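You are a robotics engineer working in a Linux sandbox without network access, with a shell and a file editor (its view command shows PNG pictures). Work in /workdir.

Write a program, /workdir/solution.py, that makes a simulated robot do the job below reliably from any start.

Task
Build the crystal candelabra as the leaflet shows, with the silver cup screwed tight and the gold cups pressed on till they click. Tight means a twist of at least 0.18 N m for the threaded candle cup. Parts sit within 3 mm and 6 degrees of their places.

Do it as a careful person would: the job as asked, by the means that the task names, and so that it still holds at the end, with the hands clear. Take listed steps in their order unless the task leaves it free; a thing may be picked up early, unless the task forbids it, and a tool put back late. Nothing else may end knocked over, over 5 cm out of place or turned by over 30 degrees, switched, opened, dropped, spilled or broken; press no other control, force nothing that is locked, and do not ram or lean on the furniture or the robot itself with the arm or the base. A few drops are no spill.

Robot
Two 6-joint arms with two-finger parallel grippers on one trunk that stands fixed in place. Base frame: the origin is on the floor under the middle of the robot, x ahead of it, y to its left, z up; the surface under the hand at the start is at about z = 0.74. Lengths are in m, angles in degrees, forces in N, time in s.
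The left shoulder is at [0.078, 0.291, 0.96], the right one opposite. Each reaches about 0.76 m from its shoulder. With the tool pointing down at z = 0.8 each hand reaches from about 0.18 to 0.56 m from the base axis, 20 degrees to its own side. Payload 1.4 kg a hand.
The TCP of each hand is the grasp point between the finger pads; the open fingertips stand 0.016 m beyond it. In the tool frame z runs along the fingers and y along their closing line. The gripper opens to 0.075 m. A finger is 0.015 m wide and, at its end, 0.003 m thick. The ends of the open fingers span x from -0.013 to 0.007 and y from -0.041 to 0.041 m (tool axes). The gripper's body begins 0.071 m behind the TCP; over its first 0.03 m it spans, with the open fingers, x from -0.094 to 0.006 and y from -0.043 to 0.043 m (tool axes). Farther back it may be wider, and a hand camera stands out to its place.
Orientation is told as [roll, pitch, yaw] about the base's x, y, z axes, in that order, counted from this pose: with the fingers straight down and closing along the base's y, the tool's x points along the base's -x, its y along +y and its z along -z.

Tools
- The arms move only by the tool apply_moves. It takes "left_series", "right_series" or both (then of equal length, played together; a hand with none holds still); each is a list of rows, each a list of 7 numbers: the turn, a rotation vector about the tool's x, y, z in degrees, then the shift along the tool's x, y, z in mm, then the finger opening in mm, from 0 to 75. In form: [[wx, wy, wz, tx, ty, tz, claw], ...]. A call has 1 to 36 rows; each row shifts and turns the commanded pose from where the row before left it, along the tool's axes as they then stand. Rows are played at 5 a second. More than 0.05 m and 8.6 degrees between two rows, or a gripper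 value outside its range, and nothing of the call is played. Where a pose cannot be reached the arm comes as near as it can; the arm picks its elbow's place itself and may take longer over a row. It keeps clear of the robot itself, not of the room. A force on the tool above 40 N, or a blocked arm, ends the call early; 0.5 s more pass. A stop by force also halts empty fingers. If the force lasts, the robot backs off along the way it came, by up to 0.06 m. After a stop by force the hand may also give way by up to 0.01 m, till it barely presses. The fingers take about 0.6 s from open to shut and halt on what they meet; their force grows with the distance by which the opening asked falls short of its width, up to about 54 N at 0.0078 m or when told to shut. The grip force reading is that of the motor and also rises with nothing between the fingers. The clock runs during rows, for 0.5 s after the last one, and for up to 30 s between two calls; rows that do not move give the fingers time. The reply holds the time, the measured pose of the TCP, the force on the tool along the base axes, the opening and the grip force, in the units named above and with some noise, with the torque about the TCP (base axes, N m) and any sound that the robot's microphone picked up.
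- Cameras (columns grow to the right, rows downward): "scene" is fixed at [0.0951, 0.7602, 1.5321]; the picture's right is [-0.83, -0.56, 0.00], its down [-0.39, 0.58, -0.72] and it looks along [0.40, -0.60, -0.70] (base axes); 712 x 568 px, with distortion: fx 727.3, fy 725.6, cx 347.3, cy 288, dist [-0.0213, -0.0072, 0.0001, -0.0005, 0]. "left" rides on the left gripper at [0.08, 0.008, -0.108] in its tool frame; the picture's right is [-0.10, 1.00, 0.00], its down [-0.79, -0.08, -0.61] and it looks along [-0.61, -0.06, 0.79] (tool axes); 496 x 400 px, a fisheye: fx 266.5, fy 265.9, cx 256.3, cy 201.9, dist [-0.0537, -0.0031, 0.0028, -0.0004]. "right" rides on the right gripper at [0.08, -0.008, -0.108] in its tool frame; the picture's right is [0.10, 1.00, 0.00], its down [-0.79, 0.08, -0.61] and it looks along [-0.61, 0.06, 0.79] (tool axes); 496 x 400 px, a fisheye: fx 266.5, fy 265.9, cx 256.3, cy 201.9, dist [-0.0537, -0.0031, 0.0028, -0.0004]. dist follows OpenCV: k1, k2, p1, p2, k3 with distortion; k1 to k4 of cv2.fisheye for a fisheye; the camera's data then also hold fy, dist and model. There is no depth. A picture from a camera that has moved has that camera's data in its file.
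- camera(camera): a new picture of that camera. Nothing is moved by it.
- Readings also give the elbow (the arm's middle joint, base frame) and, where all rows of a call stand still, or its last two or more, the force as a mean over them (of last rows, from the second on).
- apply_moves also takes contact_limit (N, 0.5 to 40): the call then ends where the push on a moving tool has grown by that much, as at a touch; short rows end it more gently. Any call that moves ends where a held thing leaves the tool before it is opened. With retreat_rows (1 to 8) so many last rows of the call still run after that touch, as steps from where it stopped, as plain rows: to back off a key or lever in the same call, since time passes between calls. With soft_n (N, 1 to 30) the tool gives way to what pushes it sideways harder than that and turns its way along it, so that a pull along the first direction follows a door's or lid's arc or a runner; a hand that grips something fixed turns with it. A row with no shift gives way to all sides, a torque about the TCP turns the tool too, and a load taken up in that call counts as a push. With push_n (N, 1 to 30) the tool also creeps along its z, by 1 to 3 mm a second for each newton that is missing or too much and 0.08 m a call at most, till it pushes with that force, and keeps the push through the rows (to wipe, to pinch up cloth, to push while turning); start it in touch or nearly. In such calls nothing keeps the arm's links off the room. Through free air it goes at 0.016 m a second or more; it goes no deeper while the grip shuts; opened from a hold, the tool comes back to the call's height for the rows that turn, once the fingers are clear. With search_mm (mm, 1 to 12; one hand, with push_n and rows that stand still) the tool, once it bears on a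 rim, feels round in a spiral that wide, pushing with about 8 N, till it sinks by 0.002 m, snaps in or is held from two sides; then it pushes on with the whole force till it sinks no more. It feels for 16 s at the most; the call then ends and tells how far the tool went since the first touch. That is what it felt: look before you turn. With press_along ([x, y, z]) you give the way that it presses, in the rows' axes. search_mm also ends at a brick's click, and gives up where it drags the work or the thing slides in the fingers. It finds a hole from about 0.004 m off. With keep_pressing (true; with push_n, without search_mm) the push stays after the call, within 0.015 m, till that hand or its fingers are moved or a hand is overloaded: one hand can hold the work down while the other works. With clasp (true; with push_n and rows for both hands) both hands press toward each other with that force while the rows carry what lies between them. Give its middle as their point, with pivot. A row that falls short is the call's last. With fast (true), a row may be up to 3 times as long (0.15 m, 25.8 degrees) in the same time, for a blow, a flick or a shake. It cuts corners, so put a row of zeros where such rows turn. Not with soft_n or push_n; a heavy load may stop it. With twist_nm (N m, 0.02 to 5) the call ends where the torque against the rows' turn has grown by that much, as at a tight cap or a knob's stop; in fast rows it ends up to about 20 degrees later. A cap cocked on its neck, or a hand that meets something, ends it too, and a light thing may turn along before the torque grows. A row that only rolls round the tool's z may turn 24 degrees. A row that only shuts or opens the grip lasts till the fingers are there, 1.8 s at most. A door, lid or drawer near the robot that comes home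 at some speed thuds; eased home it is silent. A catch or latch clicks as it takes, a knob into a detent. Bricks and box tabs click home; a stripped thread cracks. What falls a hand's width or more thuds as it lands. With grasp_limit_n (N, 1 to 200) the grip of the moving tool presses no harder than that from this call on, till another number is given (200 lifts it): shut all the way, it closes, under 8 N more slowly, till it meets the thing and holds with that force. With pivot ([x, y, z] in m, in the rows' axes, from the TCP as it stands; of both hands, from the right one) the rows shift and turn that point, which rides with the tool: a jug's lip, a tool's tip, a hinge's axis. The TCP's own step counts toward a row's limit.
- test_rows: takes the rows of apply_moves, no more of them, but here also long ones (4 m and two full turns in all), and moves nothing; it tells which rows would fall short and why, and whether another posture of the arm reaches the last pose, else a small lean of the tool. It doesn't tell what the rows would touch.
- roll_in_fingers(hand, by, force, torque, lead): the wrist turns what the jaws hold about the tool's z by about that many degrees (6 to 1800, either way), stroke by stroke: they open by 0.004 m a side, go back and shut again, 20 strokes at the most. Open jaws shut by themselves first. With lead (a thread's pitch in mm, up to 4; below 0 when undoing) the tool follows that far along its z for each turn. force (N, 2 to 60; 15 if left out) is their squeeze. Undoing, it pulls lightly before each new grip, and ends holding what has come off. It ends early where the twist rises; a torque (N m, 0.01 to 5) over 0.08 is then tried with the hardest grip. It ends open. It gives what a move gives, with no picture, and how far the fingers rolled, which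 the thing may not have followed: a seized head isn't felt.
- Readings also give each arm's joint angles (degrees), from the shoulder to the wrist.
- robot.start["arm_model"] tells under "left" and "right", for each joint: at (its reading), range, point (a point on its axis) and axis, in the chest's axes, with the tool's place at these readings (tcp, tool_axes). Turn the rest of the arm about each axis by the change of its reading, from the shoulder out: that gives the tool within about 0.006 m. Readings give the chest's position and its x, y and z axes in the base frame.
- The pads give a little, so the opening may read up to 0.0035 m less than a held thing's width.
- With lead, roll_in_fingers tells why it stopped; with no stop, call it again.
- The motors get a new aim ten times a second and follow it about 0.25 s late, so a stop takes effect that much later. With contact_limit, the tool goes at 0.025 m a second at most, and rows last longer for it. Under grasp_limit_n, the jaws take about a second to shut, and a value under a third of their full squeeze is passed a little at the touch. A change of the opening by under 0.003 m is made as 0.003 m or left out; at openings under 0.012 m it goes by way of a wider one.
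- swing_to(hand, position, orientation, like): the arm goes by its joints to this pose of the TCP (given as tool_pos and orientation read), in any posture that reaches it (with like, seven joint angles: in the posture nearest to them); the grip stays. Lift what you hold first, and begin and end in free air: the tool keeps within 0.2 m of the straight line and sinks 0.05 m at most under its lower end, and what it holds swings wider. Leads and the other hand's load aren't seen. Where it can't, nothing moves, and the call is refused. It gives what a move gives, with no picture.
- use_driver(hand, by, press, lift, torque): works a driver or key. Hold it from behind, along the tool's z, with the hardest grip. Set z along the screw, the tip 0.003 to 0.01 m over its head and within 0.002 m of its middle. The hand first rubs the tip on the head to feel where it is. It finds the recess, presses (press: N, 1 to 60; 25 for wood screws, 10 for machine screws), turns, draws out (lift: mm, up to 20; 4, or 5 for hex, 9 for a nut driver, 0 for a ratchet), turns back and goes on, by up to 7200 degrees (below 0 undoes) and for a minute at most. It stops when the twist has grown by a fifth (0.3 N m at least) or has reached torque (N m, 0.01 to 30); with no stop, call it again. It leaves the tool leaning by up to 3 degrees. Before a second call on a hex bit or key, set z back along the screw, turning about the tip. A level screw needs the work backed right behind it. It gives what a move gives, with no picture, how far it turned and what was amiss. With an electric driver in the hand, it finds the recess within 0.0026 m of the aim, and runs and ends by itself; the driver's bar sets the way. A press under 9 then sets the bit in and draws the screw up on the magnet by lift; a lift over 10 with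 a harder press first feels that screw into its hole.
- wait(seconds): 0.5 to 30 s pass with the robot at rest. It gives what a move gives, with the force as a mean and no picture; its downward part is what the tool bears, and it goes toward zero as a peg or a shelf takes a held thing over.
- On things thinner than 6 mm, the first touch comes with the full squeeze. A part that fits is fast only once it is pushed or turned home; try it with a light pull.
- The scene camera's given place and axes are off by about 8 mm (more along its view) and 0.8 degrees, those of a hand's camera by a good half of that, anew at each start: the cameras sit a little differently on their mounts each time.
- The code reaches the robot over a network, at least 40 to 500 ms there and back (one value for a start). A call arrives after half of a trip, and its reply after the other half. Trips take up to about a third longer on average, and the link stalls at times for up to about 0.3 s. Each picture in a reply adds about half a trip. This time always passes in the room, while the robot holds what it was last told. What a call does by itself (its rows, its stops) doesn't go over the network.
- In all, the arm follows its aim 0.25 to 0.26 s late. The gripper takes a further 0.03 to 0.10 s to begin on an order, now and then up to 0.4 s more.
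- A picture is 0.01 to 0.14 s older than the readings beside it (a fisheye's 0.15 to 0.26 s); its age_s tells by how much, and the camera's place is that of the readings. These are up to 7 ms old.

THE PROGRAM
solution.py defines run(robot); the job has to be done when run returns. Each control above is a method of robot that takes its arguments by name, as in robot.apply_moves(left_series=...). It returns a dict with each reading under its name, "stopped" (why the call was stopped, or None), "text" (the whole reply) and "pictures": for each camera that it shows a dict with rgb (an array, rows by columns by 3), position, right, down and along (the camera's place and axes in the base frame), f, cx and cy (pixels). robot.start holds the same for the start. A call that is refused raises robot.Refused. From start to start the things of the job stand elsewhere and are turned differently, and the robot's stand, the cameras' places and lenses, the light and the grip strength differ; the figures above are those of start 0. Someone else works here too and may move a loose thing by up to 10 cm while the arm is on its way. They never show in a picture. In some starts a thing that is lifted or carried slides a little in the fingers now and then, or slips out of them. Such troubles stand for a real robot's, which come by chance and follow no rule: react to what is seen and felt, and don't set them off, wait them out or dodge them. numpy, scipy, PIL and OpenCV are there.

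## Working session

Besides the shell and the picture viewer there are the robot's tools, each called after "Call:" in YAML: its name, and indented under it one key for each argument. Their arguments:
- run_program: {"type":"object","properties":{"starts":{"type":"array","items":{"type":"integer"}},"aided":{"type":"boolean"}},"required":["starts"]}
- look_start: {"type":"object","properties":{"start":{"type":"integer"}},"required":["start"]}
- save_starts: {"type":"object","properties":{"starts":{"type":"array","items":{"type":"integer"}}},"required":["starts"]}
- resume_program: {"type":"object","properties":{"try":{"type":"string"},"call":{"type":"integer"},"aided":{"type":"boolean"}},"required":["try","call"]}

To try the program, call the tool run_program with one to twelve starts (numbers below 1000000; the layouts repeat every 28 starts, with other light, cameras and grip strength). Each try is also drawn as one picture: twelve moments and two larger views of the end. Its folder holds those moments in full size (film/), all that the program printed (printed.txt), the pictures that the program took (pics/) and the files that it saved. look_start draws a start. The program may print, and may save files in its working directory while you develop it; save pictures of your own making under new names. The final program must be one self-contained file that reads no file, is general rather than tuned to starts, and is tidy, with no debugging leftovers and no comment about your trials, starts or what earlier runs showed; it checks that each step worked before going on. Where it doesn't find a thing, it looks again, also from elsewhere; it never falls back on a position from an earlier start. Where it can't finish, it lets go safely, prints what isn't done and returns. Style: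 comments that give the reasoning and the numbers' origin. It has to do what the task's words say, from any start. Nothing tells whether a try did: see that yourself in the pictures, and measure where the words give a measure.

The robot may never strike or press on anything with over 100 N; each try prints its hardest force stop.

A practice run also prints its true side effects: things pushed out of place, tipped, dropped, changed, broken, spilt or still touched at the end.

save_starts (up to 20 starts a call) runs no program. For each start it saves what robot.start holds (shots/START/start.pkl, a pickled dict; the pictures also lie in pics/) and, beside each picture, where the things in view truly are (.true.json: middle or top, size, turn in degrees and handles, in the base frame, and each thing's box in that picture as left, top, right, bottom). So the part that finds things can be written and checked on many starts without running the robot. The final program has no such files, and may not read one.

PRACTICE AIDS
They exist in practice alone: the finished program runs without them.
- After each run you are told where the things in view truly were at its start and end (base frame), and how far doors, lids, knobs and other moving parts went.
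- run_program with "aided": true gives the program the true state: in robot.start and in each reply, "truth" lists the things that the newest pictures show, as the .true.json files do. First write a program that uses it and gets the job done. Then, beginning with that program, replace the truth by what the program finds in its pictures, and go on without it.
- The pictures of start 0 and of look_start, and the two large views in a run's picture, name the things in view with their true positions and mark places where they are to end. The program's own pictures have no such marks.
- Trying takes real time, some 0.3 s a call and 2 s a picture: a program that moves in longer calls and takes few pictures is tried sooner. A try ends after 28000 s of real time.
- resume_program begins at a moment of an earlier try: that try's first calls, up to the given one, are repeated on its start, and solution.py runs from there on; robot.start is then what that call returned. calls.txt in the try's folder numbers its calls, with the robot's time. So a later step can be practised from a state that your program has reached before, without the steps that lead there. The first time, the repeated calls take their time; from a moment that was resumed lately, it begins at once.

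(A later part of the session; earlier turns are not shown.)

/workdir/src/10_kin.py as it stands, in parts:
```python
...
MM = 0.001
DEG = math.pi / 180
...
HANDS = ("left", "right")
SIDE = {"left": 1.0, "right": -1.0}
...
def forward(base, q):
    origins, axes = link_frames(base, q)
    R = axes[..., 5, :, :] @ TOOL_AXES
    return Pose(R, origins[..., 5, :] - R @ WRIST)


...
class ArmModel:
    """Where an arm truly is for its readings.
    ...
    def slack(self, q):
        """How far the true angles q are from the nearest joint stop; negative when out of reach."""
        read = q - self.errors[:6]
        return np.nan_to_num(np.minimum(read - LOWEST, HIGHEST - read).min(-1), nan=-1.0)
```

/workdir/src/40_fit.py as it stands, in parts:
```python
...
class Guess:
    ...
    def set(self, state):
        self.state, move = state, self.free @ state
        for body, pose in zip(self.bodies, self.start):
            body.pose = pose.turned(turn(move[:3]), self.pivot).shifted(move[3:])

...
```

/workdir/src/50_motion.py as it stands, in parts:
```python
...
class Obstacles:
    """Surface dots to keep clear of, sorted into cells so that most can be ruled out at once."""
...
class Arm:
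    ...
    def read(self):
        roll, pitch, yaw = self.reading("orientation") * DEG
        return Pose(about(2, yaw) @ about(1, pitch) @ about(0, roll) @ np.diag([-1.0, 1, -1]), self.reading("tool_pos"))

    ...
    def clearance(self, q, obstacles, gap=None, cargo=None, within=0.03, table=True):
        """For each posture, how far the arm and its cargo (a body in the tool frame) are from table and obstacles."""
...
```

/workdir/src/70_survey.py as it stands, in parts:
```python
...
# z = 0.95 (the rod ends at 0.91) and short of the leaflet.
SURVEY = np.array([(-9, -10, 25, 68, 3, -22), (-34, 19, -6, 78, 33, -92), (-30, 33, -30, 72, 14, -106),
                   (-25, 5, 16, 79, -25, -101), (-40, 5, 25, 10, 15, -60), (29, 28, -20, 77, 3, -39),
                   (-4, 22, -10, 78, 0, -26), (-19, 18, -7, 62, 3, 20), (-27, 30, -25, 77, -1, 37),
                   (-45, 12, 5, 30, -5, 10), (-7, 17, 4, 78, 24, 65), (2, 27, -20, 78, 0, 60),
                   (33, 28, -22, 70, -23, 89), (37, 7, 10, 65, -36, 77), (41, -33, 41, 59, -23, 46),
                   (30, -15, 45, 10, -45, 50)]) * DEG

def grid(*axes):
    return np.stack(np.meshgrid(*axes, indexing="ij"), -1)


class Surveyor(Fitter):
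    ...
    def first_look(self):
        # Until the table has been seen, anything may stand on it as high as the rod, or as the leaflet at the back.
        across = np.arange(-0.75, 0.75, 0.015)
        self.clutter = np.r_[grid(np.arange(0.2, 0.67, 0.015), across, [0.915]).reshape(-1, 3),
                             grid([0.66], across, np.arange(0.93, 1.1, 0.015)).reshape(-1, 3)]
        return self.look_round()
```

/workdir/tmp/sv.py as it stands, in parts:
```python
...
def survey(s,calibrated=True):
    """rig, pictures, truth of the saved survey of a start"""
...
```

```bash
cd /workdir; cat src/65_skills.py; cat tmp/e8.py tmp/e6.py tmp/e14.py tmp/sv.py tmp/lib.py tmp/build.sh
```

```text
class Fitter(Rig):
    """Brings parts from the table to their seats."""

    def put_costs(self, arm, part, seats, pitch, holds):
        """The grips with which an arm can set a part at one of the seats, cheapest first."""
        obstacles, found = self.obstacles(but=[part]), []
        wish = {g: g.cost + 0.5 * ((g.pitch / DEG - pitch[0]) / pitch[1]) ** 2 for g in grips_of(part.shape) if g.hold in holds}
        for grip in sorted(wish, key=wish.get):
            if wish[grip] < 4 and grip.fits:
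                cost, _ = self.way_to_put(arm, grip, seats, obstacles)
                if np.isfinite(cost):
                    found.append((cost + wish[grip], grip))
        return sorted(found, key=lambda f: f[0])

    def take_costs(self, arm, part):
        obstacles = self.obstacles()
        costs = {g: self.way_to_take(arm, part, g, obstacles)[0] + g.cost for g in grips_of(part.shape) if g.fits}
        return {g: cost for g, cost in costs.items() if np.isfinite(cost)}

    def meetings(self, giver, tool, width, puts):
        """Ways for the other hand to take a part over (all in the part's frame): cost, grip, tool pose, approach."""
        hand = Obstacles([body.dots() for body in gripper(giver.hand, tool, width + 2 * MM)])
        found = []
        for cost, grip in puts[:24]:
            tools = spins_of(grip.shape) @ grip.tool
            path = Pose(tools.R[:, None], tools.p[:, None] - tools.axis[:, None] * np.array([0, 8, 18, 32])[:, None] * MM)
            path = Pose(path[...].R.reshape(-1, 3, 3), path.p.reshape(-1, 3))
            bodies = gripper(giver.other.hand, path, grip.width + 12 * MM)
            gaps = [hand.gap(body, 20 * MM).reshape(-1, 4).min(1) for body in bodies]
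            room = np.minimum(np.minimum(*gaps[:2]), np.minimum(*gaps[2:]) - 10 * MM)
            costs = cost + crowding(room, 3 * MM) * 1.5
            found += [(c, grip, tools[k]) for k, c in enumerate(costs) if np.isfinite(c)]
        return sorted(found, key=lambda f: f[0])

    def plan(self, part, seats, pitch, holds=(0,)):
        """Which arm takes a part, with which grip, and whether it hands the part over."""
        takes = {arm: self.take_costs(arm, part) for arm in self.arms.values()}
        puts = {arm: self.put_costs(arm, part, seats, pitch, holds) for arm in self.arms.values()}
        plans = [(takes[arm][grip] + cost, arm, grip, None) for arm in takes for cost, grip in puts[arm] if grip in takes[arm]]
        for arm in takes:
            for grip in sorted(takes[arm], key=takes[arm].get)[:14]:
                if puts[arm.other] and takes[arm][grip] + puts[arm.other][0][0] + HANDOVER < min([p[0] for p in plans] + [np.inf]):
                    for meeting in self.meetings(arm, grip.tool, grip.width, puts[arm.other])[:1]:
                        plans.append((takes[arm][grip] + meeting[0] + HANDOVER, arm, grip, puts[arm.other]))
        if not plans:
            raise Trouble(f"no hand can bring the {part} to its place")
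        return min(plans, key=lambda p: p[0])

    def hand_over(self, giver, puts):
        taker, part, random = giver.other, giver.held, np.random.default_rng(2)
        meetings = self.meetings(giver, giver.grip.inv(), giver.gap, puts)[:60]
        if not meetings:
            raise Trouble(f"no room for a second hand on the {part}")
        # Try the part in many places and attitudes in front of the chest.
        count = 40000
        which = random.integers(len(meetings), size=count)
        taking = Pose(np.array([m[2].R for m in meetings]), np.array([m[2].p for m in meetings]))[which]
        place = random.uniform([0.3, -0.25, 0.84], [0.52, 0.25, 1.08], (count, 3))
        R = attitude((-SIDE[taker.hand] * 50 + random.normal(0, 40, count)) * DEG, random.uniform(0, 120, count) * DEG,
                     random.uniform(-120, 120, count) * DEG)
        tools = Pose(R, place)
        qs = (taker.joints(tools), taker.joints(tools.shifted(-tools.axis * 32 * MM)),
              giver.joints(tools @ taking.inv() @ giver.grip.inv()))
        cost = (np.array([m[0] for m in meetings])[which] + strain(taker, qs[0]) + strain(taker, qs[1]) + strain(giver, qs[2])
                + 4 * place[:, 2] + 0.1 * np.nan_to_num(qs[0][:, 4:] ** 2 + qs[2][:, 4:] ** 2).sum(1)
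                + 0.5 * np.nan_to_num(norm((qs[2] - giver.q) * JOINT_LEVERS)))
        for built in self.parts:
            cost += 0.2 * built.built * (norm(place[:, :2] - built.middle[:2]) < 0.09)
        obstacles = self.obstacles()
        order = np.argsort(cost)[:min(400, np.isfinite(cost).sum())]
        order = order[np.minimum(taker.clearance(qs[1][order], obstacles), giver.clearance(qs[2][order], obstacles)) > 25 * MM]
        for k in order:
            links = Obstacles([body.dots() for body in giver.bodies(qs[2][k])[4:]])
            if taker.clearance(np.array([qs[0][k], qs[1][k]]), links).min() > 20 * MM:
                break
        else:
            raise Trouble(f"no place to hand the {part} over")
        _, grip, local = meetings[which[k]]
        self.travel(giver, qs[2][k])
        taker.claw = grip.width + 12 * MM
        tool = part.pose @ local
        self.travel(taker, taker.joints(tool.shifted(-tool.axis * 32 * MM)))
        self.see_held(giver, [self.picture(giver), self.picture(taker)])
        tool = part.pose @ local
        taker.glide(tool.shifted(-tool.axis * 16 * MM))
        taker.glide(tool)
        taker.settle(tool, 1.2 * MM)
        self.close_on(taker, part, grip, 20)
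        giver.held = None
        giver.set_claw(giver.gap + 10 * MM)
        self.back_off(giver)
        taker.glide(taker.tool, load=taker.weight())
        self.see_held(taker, [self.picture(taker), self.picture(giver)])

    def watch(self, arm, spot):
        """Put the other hand where it sees the spot from the side, square to this hand's line of sight."""
        own = unit(((arm.tool @ arm.model.mount).p - spot) * [1, 1, 0])

        def merit(out):
            return -4 * (out @ own + 0.35) ** 2 - 6 * (out[:, 2] - 0.35) ** 2

        hiding = arm.bodies() + self.parts
        spots = spot + np.array([(x, y, 3) for x in (-9, 9) for y in (-9, 9)]) * MM
        self.travel(arm.other, self.viewpoint(arm.other, spot, merit, hiding=hiding, spots=spots))

    def see_build(self, pictures):
        """Follow the work as a whole, which no single stray edge can lead astray."""
        foot = next(p for p in self.parts if p.shape is FOOT)
        whole = self.family(foot)
        others = self.others(*whole)
        search(Guess(whole, freedom(np.array([2, 2, 0.5]) * MM)), pictures, others)
        # The cross arm is loose on the rod until the silver cup clamps it.
        swinging = [self.family(p) for p in whole if p.shape is CROSS_ARM]
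        guesses = [Guess([p for p in whole if p not in sum(swinging, [])], freedom(np.array([1, 1, 0.5]) * MM))]
        for bodies in swinging:
            guesses.append(Guess(bodies, freedom(0.4 * MM, 1 * DEG, 2.5 * DEG), bodies[0].pose.p))
            search(guesses[1], pictures, self.others(*bodies))
        fit(guesses, pictures, others, reach=3, play=2)
        return guesses

    def aim(self, arm, seat, host):
        """Look at the held part and its seat's mouth with both cameras; `host` is moved to where the mouth shows."""
        pictures, part = [self.picture(arm), self.picture(arm.other)], arm.held
        if host is None:
            self.see_build(pictures)
            host = Body(seat.host.shape, seat.host.pose)
        held, mouth = self.held_guess(arm), Guess([host], freedom(0.7 * MM), host.pose @ seat.mouth, 35 * MM)
        others = self.others(part, seat.host)
        search(held, pictures, others + [host])
        search(mouth, pictures, others + [part], 150)
        fit([held, mouth], pictures, others, reach=3, play=2)
        arm.grip = arm.tool.inv() @ part.pose
        return host

    def upright_at(self, arm, place, up=UP):
        """The tool pose that holds the part upright with its lowest point at a place."""
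        pose = arm.held.pose
        return Pose(swing(pose.axis, up) @ pose.R, place) @ arm.grip.inv()

    def line_up(self, arm, seat, host=None):
        """Bring the held part just above its seat's mouth; returns the host as the cameras see it there."""
        part, up = arm.held, seat.host.pose.axis
        host = self.aim(arm, seat, host)
        arm.glide(self.upright_at(arm, host.pose @ seat.mouth + up * 6 * MM, up))
        mouth = self.aim(arm, seat, host).pose @ seat.mouth
        # Always coming down, so that friction holds the joints back the same way as in the entry.
        for rise in (4, 3, 2.5, 2):
            if norm((part.pose.p - mouth)[:2]) < seat.play:
                break
            arm.glide(self.upright_at(arm, mouth + up * rise * MM, up))
        return host

    def lower(self, arm, depth, step=4 * MM):
        """Move the held part straight down; returns how far it fell short."""
        before = arm.held.pose.p
        arm.glide(arm.tool.shifted(-UP * depth), step)
        return depth - (before - arm.held.pose.p)[2]

    def enter(self, arm, seat):
        """Start the held part on its seat. A blocked part shows as lag, since the soft wrist gives first."""
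        part, host = arm.held, None
        for _ in range(4):
            host = self.line_up(arm, seat, host)
            mouth, lag = host.pose @ seat.mouth, arm.lag
            for depth in (3 * MM, min(8 * MM, seat.depth - 1.5 * MM)):
                self.lower(arm, part.pose.p[2] - mouth[2] + depth, 2.5 * MM)
                print("   entering", (part.pose.p - mouth) / MM, (arm.lag - lag)[3:] / MM)
                if mouth[2] - part.pose.p[2] < depth - 2.5 * MM or norm((part.pose.p - mouth)[:2]) > 3 * MM + seat.play:
                    break
            else:
                return host
            arm.aim = arm.aim.plus(-arm.lag)
            arm.glide(self.upright_at(arm, mouth + UP * 14 * MM))
            host = None
        raise Trouble(f"the {part} does not go onto its place")

    def sink(self, arm, seat, host):
        """Take the part down as far as the hand has room to; it slides the rest."""
        part = arm.held
        depths = np.linspace(0, part.pose.p[2] - (host.pose @ seat.place)[2], 40)
        q = arm.joints(arm.tool.shifted(-UP * depths[:, None]))
        ok = arm.model.slack(q) > 1 * DEG
        ok[ok] = arm.clearance(q[ok], self.obstacles(arm), arm.gap + 6 * MM) > 2.5 * MM
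        left = depths[max(0, np.argmin(np.r_[ok, False]) - 1)] - 1 * MM
        print("   room for", round(left / MM), "of", round(depths[-1] / MM))
        while left > 1 * MM:
            depth = min(left, 40 * MM)
            left -= depth
            if self.lower(arm, depth, 6 * MM) > 4 * MM:
                break
        print("   sunk", (part.pose.p - host.pose @ seat.place) / MM, arm.lag[3:] / MM)

    def leave(self, arm, seat):
        """Let go, and see whether the part has come to sit in its place."""
        part = self.let_go(arm)
        place = seat.host.pose @ seat.place
        part.pose = Pose(swing(part.pose.axis, seat.host.pose.axis) @ part.pose.R, place)
        self.back_off(arm)
        pictures = [self.picture(arm), self.picture(arm.other)]
        guess = Guess([part], freedom(np.array([1, 1, 2.5]) * MM, 2 * DEG, 3 * DEG * (part.shape is CROSS_ARM)))
        self.see_build(pictures)
        search(guess, pictures, self.others(part))
        fit([guess], pictures, self.others(part), play=2)
        part.built, part.host = True, seat.host
        print("   SEATED", part, (part.pose.p - seat.host.pose @ seat.place) / MM, round(angle_between(part.pose.axis, UP) / DEG, 1))

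    def press(self, arm):
        """Push a gold cup straight down its peg until it clicks.

        That takes some 10 N; at about 21 N the foot would tip over its rim.
        """
        arm.set_claw(0, grasp_limit_n=45)
        tool, lag = arm.tool, arm.lag * [1, 1, 1, 1, 1, 0]
        for push in (4, 7, 10, 12, 14, 16, 18, 19.5):
            if "snap" in self.heard:
                break
            tool = tool.shifted(UP * (arm.tool.p - tool.p)[2])
            arm.load = np.r_[UP * push, arm.grip.p]
            arm.play([arm.command(arm.joints(tool), arm.load).plus(lag)] * 3)
            tell(arm, f"push {push}")
        arm.glide(arm.tool, load=NO_LOAD)

    def stroke_range(self, arm, cup):
        """The longest run of tool poses round the cup, clockwise from above, that an arm can pass through."""
        tools = Pose(about(2, np.arange(240, -240, -7.5) * DEG), cup.pose.p) @ FROM_ABOVE.tool
        q = arm.joints(tools)
        ok = (arm.model.slack(q) > 4 * DEG) & (arm.model.slack(arm.joints(tools.shifted(UP * 3 * MM))) > 3 * DEG)
        ok[ok] = arm.clearance(q[ok], self.obstacles(but=[cup]), 43 * MM) > 4 * MM
        runs, _ = ndimage.label(ok)
        return tools[np.nonzero(runs == 1 + np.argmax(np.bincount(runs, minlength=2)[1:]))[0]]

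    def screw(self, cup):
        """Run the silver cup down its thread stroke by stroke, then tighten it."""
        arm, tools = max(((arm, self.stroke_range(arm, cup)) for arm in self.arms.values()), key=lambda c: len(c[1].p))
        count, top = len(tools.p), cup.pose.p[2]
        above = [arm.joints(tools.shifted(UP * 32 * MM)), arm.joints(tools.shifted(UP * 16 * MM))]
        at = np.argmin(strain(arm, above[0]) + strain(arm, above[1]) + 0.01 * np.arange(count))
        self.park(arm.other)
        arm.claw = 43 * MM
        self.travel(arm, above[0][at])
        self.see_build([self.picture(arm)])
        tools, sunk = tools.shifted(cup.pose.p - (tools[0] @ FROM_ABOVE.tool.inv()).p), 0.0
        arm.glide(tools[at], 6 * MM)

        def stroke(to, down=0.0, **options):
            steps = np.linspace(at, to, abs(to - at) + 1).astype(int)
            line = tools[steps].shifted(-UP * np.linspace(sunk, sunk + down, len(steps))[:, None])
            line = arm.command(arm.joints(line), NO_LOAD)
            stopped = arm.play([line[k] for k in [*range(len(steps)), -1, -1]], **options)
            return stopped, int(np.argmin(norm(tools.R[:, :, 0] - arm.tool.R[:, 0])))

        for _ in range(24):
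            _, at = stroke(0)
            arm.set_claw(0, grasp_limit_n=30)
            stopped, at = stroke(count - 1, THREAD * count * 7.5 / 360, twist_nm=0.12)
            sunk = min(sunk + THREAD * at * 7.5 / 360, 5 * MM)
            arm.set_claw(43 * MM)
            if stopped:
                break
        _, at = stroke(max(0, count // 2 - 6))
        arm.set_claw(0, grasp_limit_n=200)
        while at < count - 1:
            at += 1
            stroke(at)
            twist = arm.reading("ft_torque")[2]
            tell(arm, f"twist {twist}")
            if twist > 0.33:
                break
        arm.aim = arm.aim.plus(-arm.lag)
        arm.set_claw(43 * MM)
        cup.pose = cup.pose.shifted(-UP * sunk)
        self.back_off(arm)


class Seat:
    """Where a part belongs on its host (mm, host's frame), and the height at which it first engages."""

    def __init__(self, host, place, top, play=0.6):
        self.host, self.place, self.play = host, np.array(place) * MM, play * MM
        self.mouth = np.r_[self.place[:2], top * MM]
        self.depth = self.mouth[2] - self.place[2]


HANDOVER = 1.5

THREAD = 1.25 * MM
FROM_ABOVE = Grip(SILVER_CUP, 0, 0.0, (-2, 2), 0.0)

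def named(rig,shape): return [p for p in rig.parts if p.shape is shape and not p.built]
def bring(rig,part,seat,pitch,holds=(0,),yaws=None):
    spins=SPINS if yaws is None else Pose(about(2,np.array(yaws)*DEG),np.zeros((len(yaws),3)))
    tops=Pose(np.eye(3),seat.host.pose@seat.mouth-UP*min(seat.depth,12*MM))@spins
    t=time.process_time();cost,arm,grip,puts=rig.plan(part,tops,pitch if isinstance(pitch,tuple) else (pitch,25),holds)
    print('PLAN',part,round(cost,2),arm.hand,grip.hold,round(grip.pitch/DEG),grip.spot/MM,bool(puts),round(time.process_time()-t,1))
    rig.take(arm,part,grip,60 if part.shape is CROSS_ARM else 20);tell(arm,'lifted');rig.see_held(arm,[rig.picture(arm)])
    if puts: rig.hand_over(arm,puts);arm=arm.other;print('   taken over',round(arm.way.pitch/DEG),arm.way.spot/MM)
    _,pose=rig.way_to_put(arm,arm.way,tops,rig.obstacles())
    tool=Pose(pose.R,seat.host.pose@seat.mouth+UP*18*MM)@arm.way.tool
    rig.travel(arm,arm.joints(tool));rig.watch(arm,seat.host.pose@seat.mouth)
    return arm
def run(robot):
    rig=Fitter(Counted(robot));restore(rig,pickle.load(open(CK,'rb')));L,R=rig.arms['left'],rig.arms['right']
    foot=[p for p in rig.parts if p.shape is FOOT][0]
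    foot.pose=Pose(swing(foot.pose.axis,UP)@foot.pose.R,foot.pose.p)
    for p in rig.parts:
        if not p.built and p.shape is not CANDLE and height(p)<.01: p.pose=p.pose.shifted(-UP*height(p))
    B=lambda s:[p for p in rig.parts if p.shape is s and p.built]
    rod=lambda z:Seat(foot,(0,0,z),ROD_TOP)
    def steps():
        yield 'ball1',named(rig,LARGE_BALL)[-1:],rod(26),30,{}
        yield 'ring',named(rig,RING),rod(60),30,{}
        yield 'ball2',named(rig,LARGE_BALL),rod(74),30,{}
        yield 'arm',named(rig,CROSS_ARM),rod(108),30,dict(yaws=[80,90,100,-80,-90,-100],holds=(0,1))
        A=B(CROSS_ARM)[0]
        for k,e in enumerate(sorted(EYES,key=lambda e:-(A.pose@(e*MM))[0])): yield f'drop{k}',sorted(named(rig,DROP),key=lambda p:p.middle[0]),Seat(A,e+[0,0,10-47],10,1.5),(15,60),{}
        yield 'small',named(rig,SMALL_BALL),rod(124),30,{}
        yield 'dish0',named(rig,DISH),rod(154),30,{}
        for k,e in enumerate(POSTS): yield f'dish{k+1}',named(rig,DISH),Seat(A,e+[0,0,28],42,.8),30,{}
        yield 'silver',named(rig,SILVER_CUP),rod(163),(20,25),{}
        for k,e in enumerate(POSTS): yield f'gold{k}',named(rig,GOLD_CUP),Seat(A,e+[0,0,34],42),(20,25),{}
        for k,c in enumerate(B(SILVER_CUP)+B(GOLD_CUP)): z=22 if c.shape is SILVER_CUP else 16;yield f'candle{k}',named(rig,CANDLE),Seat(c,(0,0,z),z+19,.8),(45,25),{}
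    on=False
    for name,parts,seat,pitch,kw in steps():
        on=on or name==FIRST
        if not on or name in SKIP: continue
        try:
            print('#####',name);arm=bring(rig,parts[0],seat,pitch,**kw)
            rig.heard='';host=rig.enter(arm,seat);rig.sink(arm,seat,host)
            if parts[0].shape is GOLD_CUP: rig.press(arm)
            rig.leave(arm,seat)
            if parts[0].shape is SILVER_CUP: rig.screw(parts[0])
            checkpoint(rig,name)
        except Exception: traceback.print_exc(file=__import__('sys').stdout);break
        if name==LAST: break
    print('robot time spent',rig.robot.spent,time.process_time())

def named(rig,shape): return [p for p in rig.parts if p.shape is shape]
def choose(rig,arm,part,pitches,hold=0):
    obs=rig.obstacles();best=(np.inf,None)
    for g in grips_of(part.shape):
        if g.hold==hold and round(g.pitch/DEG) in pitches and g.fits:
            c=rig.way_to_take(arm,part,g,obs)[0]+g.cost
            if c<best[0]: best=(c,g)
    print('grip',part,arm.hand,best[0],best[1] and (best[1].pitch/DEG,best[1].spot));return best[1]
def inspect(rig,arm):
    part=arm.held;o=arm.other
    rig.see_held(arm,[rig.picture(arm)])
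    s=SIDE[arm.hand];tool=Pose(attitude(-s*35*DEG,50*DEG),[.40,.06*s,1.0]);rig.travel(arm,arm.joints(tool));tell(arm,'shown')
    for ax in (lambda d:-8*np.abs(d@part.pose.axis)-4*np.abs(d@arm.tool.R[:,1]),lambda d:4*d@part.pose.axis-2*np.abs(d@arm.tool.R[:,1]),lambda d:-4*d@part.pose.axis-2*np.abs(d@arm.tool.R[:,1])):
        try: rig.travel(o,rig.viewpoint(o,part.middle,ax,(.10,.16),hiding=arm.bodies()))
        except Trouble as e: print(e);continue
        rig.see_held(arm,[rig.picture(o),rig.picture(arm)])
    rig.park(o)
def put_down(rig,arm,pose):
    tool=pose@arm.grip.inv();rig.travel(arm,arm.joints(tool.shifted(UP*.03)));arm.glide(tool.shifted(UP*.006))
    lag0=arm.lag[5];tell(arm,'above')
    for k in range(8):
        arm.glide(arm.tool.shifted(-UP*.002));tell(arm,f'down {height(arm.held)/MM:.1f}')
        if arm.lag[5]-lag0<-2.5*MM: break
    rig.let_go(arm);rig.back_off(arm)
def run(robot):
    rig=Rig(Counted(robot));restore(rig,pickle.load(open('/workdir/tmp/world0.pkl','rb')));L,R=rig.arms['left'],rig.arms['right']
    for a in (R,L): a.set_claw(40*MM);rig.park(a)
    foot=named(rig,FOOT)[0];rig.refit(foot,[rig.picture(L),rig.picture(R)],2*MM)
    rig.take(L,foot,choose(rig,L,foot,(36,42)),60);tell(L,'lifted')
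    rig.see_held(L,[rig.picture(L),rig.picture(R)])
    put_down(rig,L,Pose(about(2,-20*DEG)@foot.pose.R,[.35,.03,TABLE]));rig.park(L)
    rig.refit(foot,[rig.picture(L),rig.picture(R)],2*MM);checkpoint(rig,'foot')
    for arm,part,pitches in ((R,named(rig,LARGE_BALL)[1],(42,48)),(R,named(rig,RING)[0],(30,36)),(R,named(rig,DISH)[0],(24,30)),(L,named(rig,DROP)[0],(-96,-90,-84,84,90,96)),
        (R,named(rig,SILVER_CUP)[0],(-96,-90,-84,84,90,96)),(R,named(rig,GOLD_CUP)[0],(-96,-90,-84,84,90,96)),(R,named(rig,CANDLE)[0],(30,36,42))):
        try:
            rig.take(arm,part,choose(rig,arm,part,pitches),20);tell(arm,'lifted')
            home=part.pose.shifted(-UP*.03);inspect(rig,arm);put_down(rig,arm,home)
            checkpoint(rig,part.shape.name.replace(' ','_'))
        except Exception: traceback.print_exc(file=__import__('sys').stdout);break
    print('robot time spent',rig.robot.spent,time.process_time())
LOG=[]
def picture(self,arm):
    r=self.robot.camera(camera=arm.hand)
    LOG.append(dict(data=r['pictures'][arm.hand],hand=arm.hand,reading={k:v for k,v in self.reading.items() if k not in('pictures','truth')},truth=r.get('truth')))
Rig.picture=picture
def run(robot):
    rig=Surveyor(Counted(robot));rig.first_look()
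    pickle.dump(LOG,open('survey.pkl','wb'))
from lib import *
import os
from lib import _R
NAMES={'candelabra foot':FOOT,'large crystal ball':LARGE_BALL,'spacer ring':RING,'cross arm':CROSS_ARM,'small crystal ball':SMALL_BALL,'drip dish':DISH,'taper candle':CANDLE,'crystal drop':DROP,'threaded candle cup':SILVER_CUP,'push-on candle cup':GOLD_CUP}
def survey(s,calibrated=True):
    """rig, pictures, truth of the saved survey of a start"""
    f=sorted(glob.glob(f'/workdir/runs/*_start{s}/survey.pkl'))[0];L=pickle.load(open(f,'rb'))
    rig=Surveyor(_R(L[0]['reading']));P=[];T={}
    c=f.replace('survey','cal');known=calibrated and os.path.exists(c)
    if known:
        E,N=pickle.load(open(c,'rb'))
        for h in HANDS: rig.arms[h].model.set(E[h])
    for e in L:
        rig.reading=e['reading'];a=rig.arms[e['hand']];P.append(Picture(e['data'],a.model,a.gap,a.other.bodies()))
        for t in e['truth'] or []: T[(t['name'],tuple(np.round(np.array(t['centre'])/.004)))]=t
    if known:
        for p,n in zip(P,N): p.place(n)
    elif calibrated:
        t=time.time();cal=Calibration({h:a.model for h,a in rig.arms.items()})
        for p in P: cal.add(p)
        r=cal.solve();print('calibrated',s,round(r,2),len(cal.points),cal.support.astype(int),round(time.time()-t,1))
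        pickle.dump(({h:a.model.errors for h,a in rig.arms.items()},cal.nudges),open(c,'wb'))
    return rig,P,list(T.values())
import glob,pickle,sys,time
sys.path.insert(0,'/workdir/tmp')
from sheet import sheet
for _f in sorted(glob.glob('/workdir/src/[0-9]*.py')): exec(compile(open(_f).read(),_f,'exec'))
np.set_printoptions(precision=2,suppress=True,linewidth=170)
def overlay(p,bodies,others=(),size=400,zoom=None,centre=None,gain=1.3,draw=True):
    """crop round the bodies with their model edges"""
    c=p.project(bodies[0].middle if centre is None else centre)
    r=zoom or max(14,1.25*bodies[0].shape.radius*p.focal[0]/norm(bodies[0].middle-p.camera.p))
    k=size/(2*r);M=np.array([[-k,0,size/2+k*c[0]],[0,-k,size/2+k*c[1]]])
    im=cv2.warpAffine(np.clip(p.rgb*gain,0,255).astype('u1'),M,(size,size),flags=cv2.INTER_CUBIC)
    if draw:
        pts,t,w=visible_edges(bodies,p,list(others))
        for x in p.project(pts)@M[:,:2].T+M[:,2]: cv2.circle(im,(int(x[0]*8),int(x[1]*8)),8,(0,255,0),-1,cv2.LINE_AA,3)
    return im
exec(open('/workdir/src/x_dev.py').read().split("DEV={")[0].split("def overlay")[0])
class _R:
    def __init__(s,reading): s.start=reading;s.n=0
def raw(run,n,cls=None):
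    """rig and picture as they were at that picture of a dev run"""
    d=pickle.load(open(glob.glob(f'/workdir/runs/{run}*/raw/{n:04d}.pkl')[0],'rb'))
    if d['clutter'] is None: d['clutter']=np.zeros((0,3))
    rig=(cls or Fitter)(_R(d['reading']));restore(rig,d);a=rig.arms[d['hand']]
    p=Picture(d['data'],a.model,a.gap,a.other.bodies(),a.load);p.n=n
    return rig,p
def raws(run): return sorted(int(f[-8:-4]) for f in glob.glob(f'/workdir/runs/{run}*/raw/*.pkl'))
#!/bin/bash
# build.sh [extra files...]: solution.py = numbered modules + extras
cd /workdir && cat src/[0-9]*.py "$@" > solution.py && python3 -c "compile(open('solution.py').read(),'s','exec')"
```

```bash
cd /workdir; python3 - <<'E'
import re
s=open('src/70_survey.py').read()
s=s.replace("""SURVEY = np.array([(-9, -10, 25, 68, 3, -22), (-34, 19, -6, 78, 33, -92), (-30, 33, -30, 72, 14, -106),
                   (-25, 5, 16, 79, -25, -101), (-40, 5, 25, 10, 15, -60), (29, 28, -20, 77, 3, -39),
                   (-4, 22, -10, 78, 0, -26), (-19, 18, -7, 62, 3, 20), (-27, 30, -25, 77, -1, 37),
                   (-45, 12, 5, 30, -5, 10), (-7, 17, 4, 78, 24, 65), (2, 27, -20, 78, 0, 60),
                   (33, 28, -22, 70, -23, 89),""","""SURVEY = np.array([(-9, -10, 25, 68, 3, -22), (-34, 19, -6, 78, 33, -92), (-30, 33, -30, 72, 14, -106),
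                   (8, 49, -48, 67, -1, -110), (-25, 5, 16, 79, -25, -101), (-40, 5, 25, 10, 15, -60),
                   (29, 28, -20, 77, 3, -39), (-4, 22, -10, 78, 0, -26), (-19, 18, -7, 62, 3, 20),
                   (-27, 30, -25, 77, -1, 37), (-45, 12, 5, 30, -5, 10), (-7, 17, 4, 78, 24, 65), (2, 27, -20, 78, 0, 60),
                   (-29, 51, -52, 48, -2, 110), (1, 44, -39, 56, -1, 110),
                   (33, 28, -22, 70, -23, 89),""")
s=s.replace("np.arange(0.2, 0.67, 0.015)","np.arange(0.2, 0.71, 0.015)").replace("grid([0.66], across","grid([0.70], across")
open('src/70_survey.py','w').write(s)
E
cat > tmp/t.py <<'E'
from lib import *
from sv import *
rig,P,T=survey(0)
across=np.arange(-0.75,0.75,0.015)
rig.clutter=np.r_[grid(np.arange(0.2,0.71,0.015),across,[0.915]).reshape(-1,3),grid([0.70],across,np.arange(0.93,1.1,0.015)).reshape(-1,3)]
for h in HANDS:
    a=rig.arms[h];a.model.set(ArmModel.USUAL.copy())
    Q=SURVEY*np.where([1,0,0,0,1,1],SIDE[h],1)
    print(h,a.clearance(Q,Obstacles([rig.clutter]),75*MM)/MM,a.model.slack(Q)/DEG)
    print([np.round((forward(a.model.base,q)@a.model.mount).p,2).tolist() for q in Q])
E
cd tmp; python3 t.py; cat sheet.py; cat lay.py
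```

```text
left [30.   30.   30.   22.17 30.   19.24 30.   30.   30.   30.   30.   30.   30.   22.01 12.35 30.   30.   30.   23.07] [20. 10. 12.  8.  9. 58. 11. 10. 26. 11. 58. 10. 10.  8.  8. 18. 23. 29. 40.]
[[0.18, 0.24, 1.07], [0.31, 0.04, 1.02], [0.42, -0.03, 1.08], [0.62, 0.26, 1.08], [0.27, 0.05, 1.11], [0.28, 0.0, 1.0], [0.36, 0.39, 1.07], [0.31, 0.24, 1.08], [0.34, 0.26, 1.07], [0.39, 0.22, 1.08], [0.31, 0.08, 1.02], [0.36, 0.39, 1.11], [0.4, 0.42, 1.09], [0.64, 0.11, 1.12], [0.62, 0.42, 1.1], [0.38, 0.62, 1.06], [0.27, 0.54, 1.01], [0.11, 0.43, 1.02], [0.3, 0.47, 0.97]]
right [30.   30.   30.   22.17 30.   19.24 30.   30.   30.   30.   30.   30.   30.   22.01 12.35 30.   30.   30.   23.07] [20. 10. 12.  8.  9. 58. 11. 10. 26. 11. 58. 10. 10.  8.  8. 18. 23. 29. 40.]
[[0.18, -0.24, 1.07], [0.31, -0.04, 1.02], [0.42, 0.03, 1.08], [0.62, -0.26, 1.08], [0.27, -0.05, 1.11], [0.28, -0.0, 1.0], [0.36, -0.39, 1.07], [0.31, -0.24, 1.08], [0.34, -0.26, 1.07], [0.39, -0.22, 1.08], [0.31, -0.08, 1.02], [0.36, -0.39, 1.11], [0.4, -0.42, 1.09], [0.64, -0.11, 1.12], [0.62, -0.42, 1.1], [0.38, -0.62, 1.06], [0.27, -0.54, 1.01], [0.11, -0.43, 1.02], [0.3, -0.47, 0.97]]
import sys,pickle,cv2,numpy as np
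def sheet(ims,cols,out,scale=1,labels=None):
    ims=[cv2.resize(i,None,fx=scale,fy=scale,interpolation=cv2.INTER_CUBIC) if scale!=1 else i.copy() for i in ims]
    h=max(i.shape[0] for i in ims);w=max(i.shape[1] for i in ims)
    rows=(len(ims)+cols-1)//cols;G=np.zeros((rows*h,cols*w,3),np.uint8)
    for k,i in enumerate(ims):
        i=np.ascontiguousarray(i)
        if labels: cv2.putText(i,str(labels[k]),(4,16),0,.5,(0,255,0),1,cv2.LINE_AA)
        G[k//cols*h:k//cols*h+i.shape[0],k%cols*w:k%cols*w+i.shape[1]]=i
    cv2.imwrite(out,G[:,:,::-1])
if __name__=='__main__':
    L=pickle.load(open(sys.argv[1]+'/log.pkl','rb'));idx=eval(sys.argv[2])
    sheet([L[i]['pic']['rgb'] for i in idx],int(sys.argv[3]),'tmp/a.png',float(sys.argv[4]) if len(sys.argv)>4 else 1,[f"{i} {L[i]['tag']}" for i in idx])
import json,pickle,numpy as np,collections
def things(s):
    T={}
    for c in ['scene','left','right']:
        for t in json.load(open(f'shots/{s}/pics/000_{c}.true.json'))['things']:
            T[(t['name'],tuple(t['centre']))]=t
    return list(T.values())
if __name__=='__main__':
  by=collections.defaultdict(list)
  for s in range(28):
    T=things(s)
    d=pickle.load(open(f'shots/{s}/start.pkl','rb'))
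    g=lambda n:[t for t in T if t['name']==n]
    print(s,len(T),'foot',[(t['centre'],t['yaw']) for t in g('candelabra foot')],'arm',[(t['centre'][:2],t['yaw']) for t in g('cross arm')],'cam',np.round(d['pictures']['scene']['position'],2),round(d['pictures']['scene']['f']),d['pictures']['scene']['rgb'].shape[:2],round(d['pictures']['left']['f']),d['pictures']['left']['rgb'].shape[:2],d['pictures']['left']['model'],d['chest position'])
    for t in T: by[t['name']].append(t['centre']+[t['tilt']]+t['size'])
  for n,v in by.items():
    v=np.array(v);print(n,len(v),v.min(0),v.max(0))
```

View /workdir/start0/pics/000_scene.png

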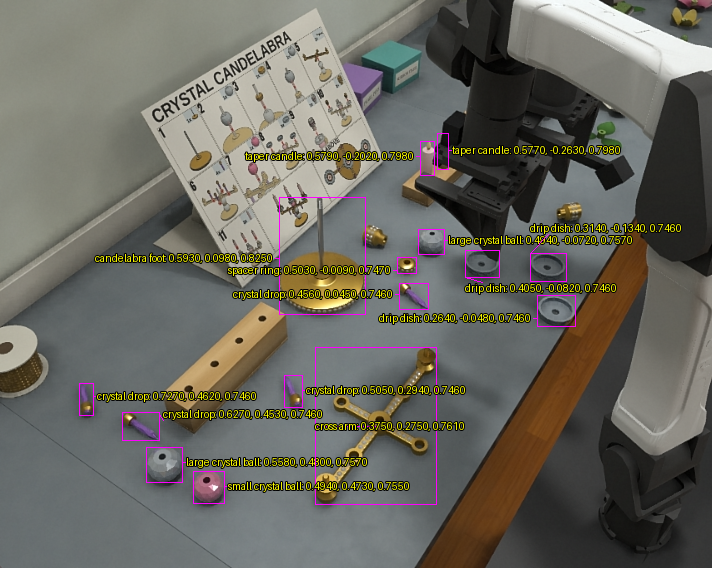

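```bash
cd /workdir; sed -i 's/(1, 44, -39, 56, -1, 110)/(1, 42, -38, 56, -1, 110)/' src/70_survey.py; sed -i "s#/survey.pkl'))\[0\]#/survey.pkl'))[-1]#" tmp/sv.py; tmp/build.sh src/x_dev.py tmp/e14.py
```

```text
(no output)
```

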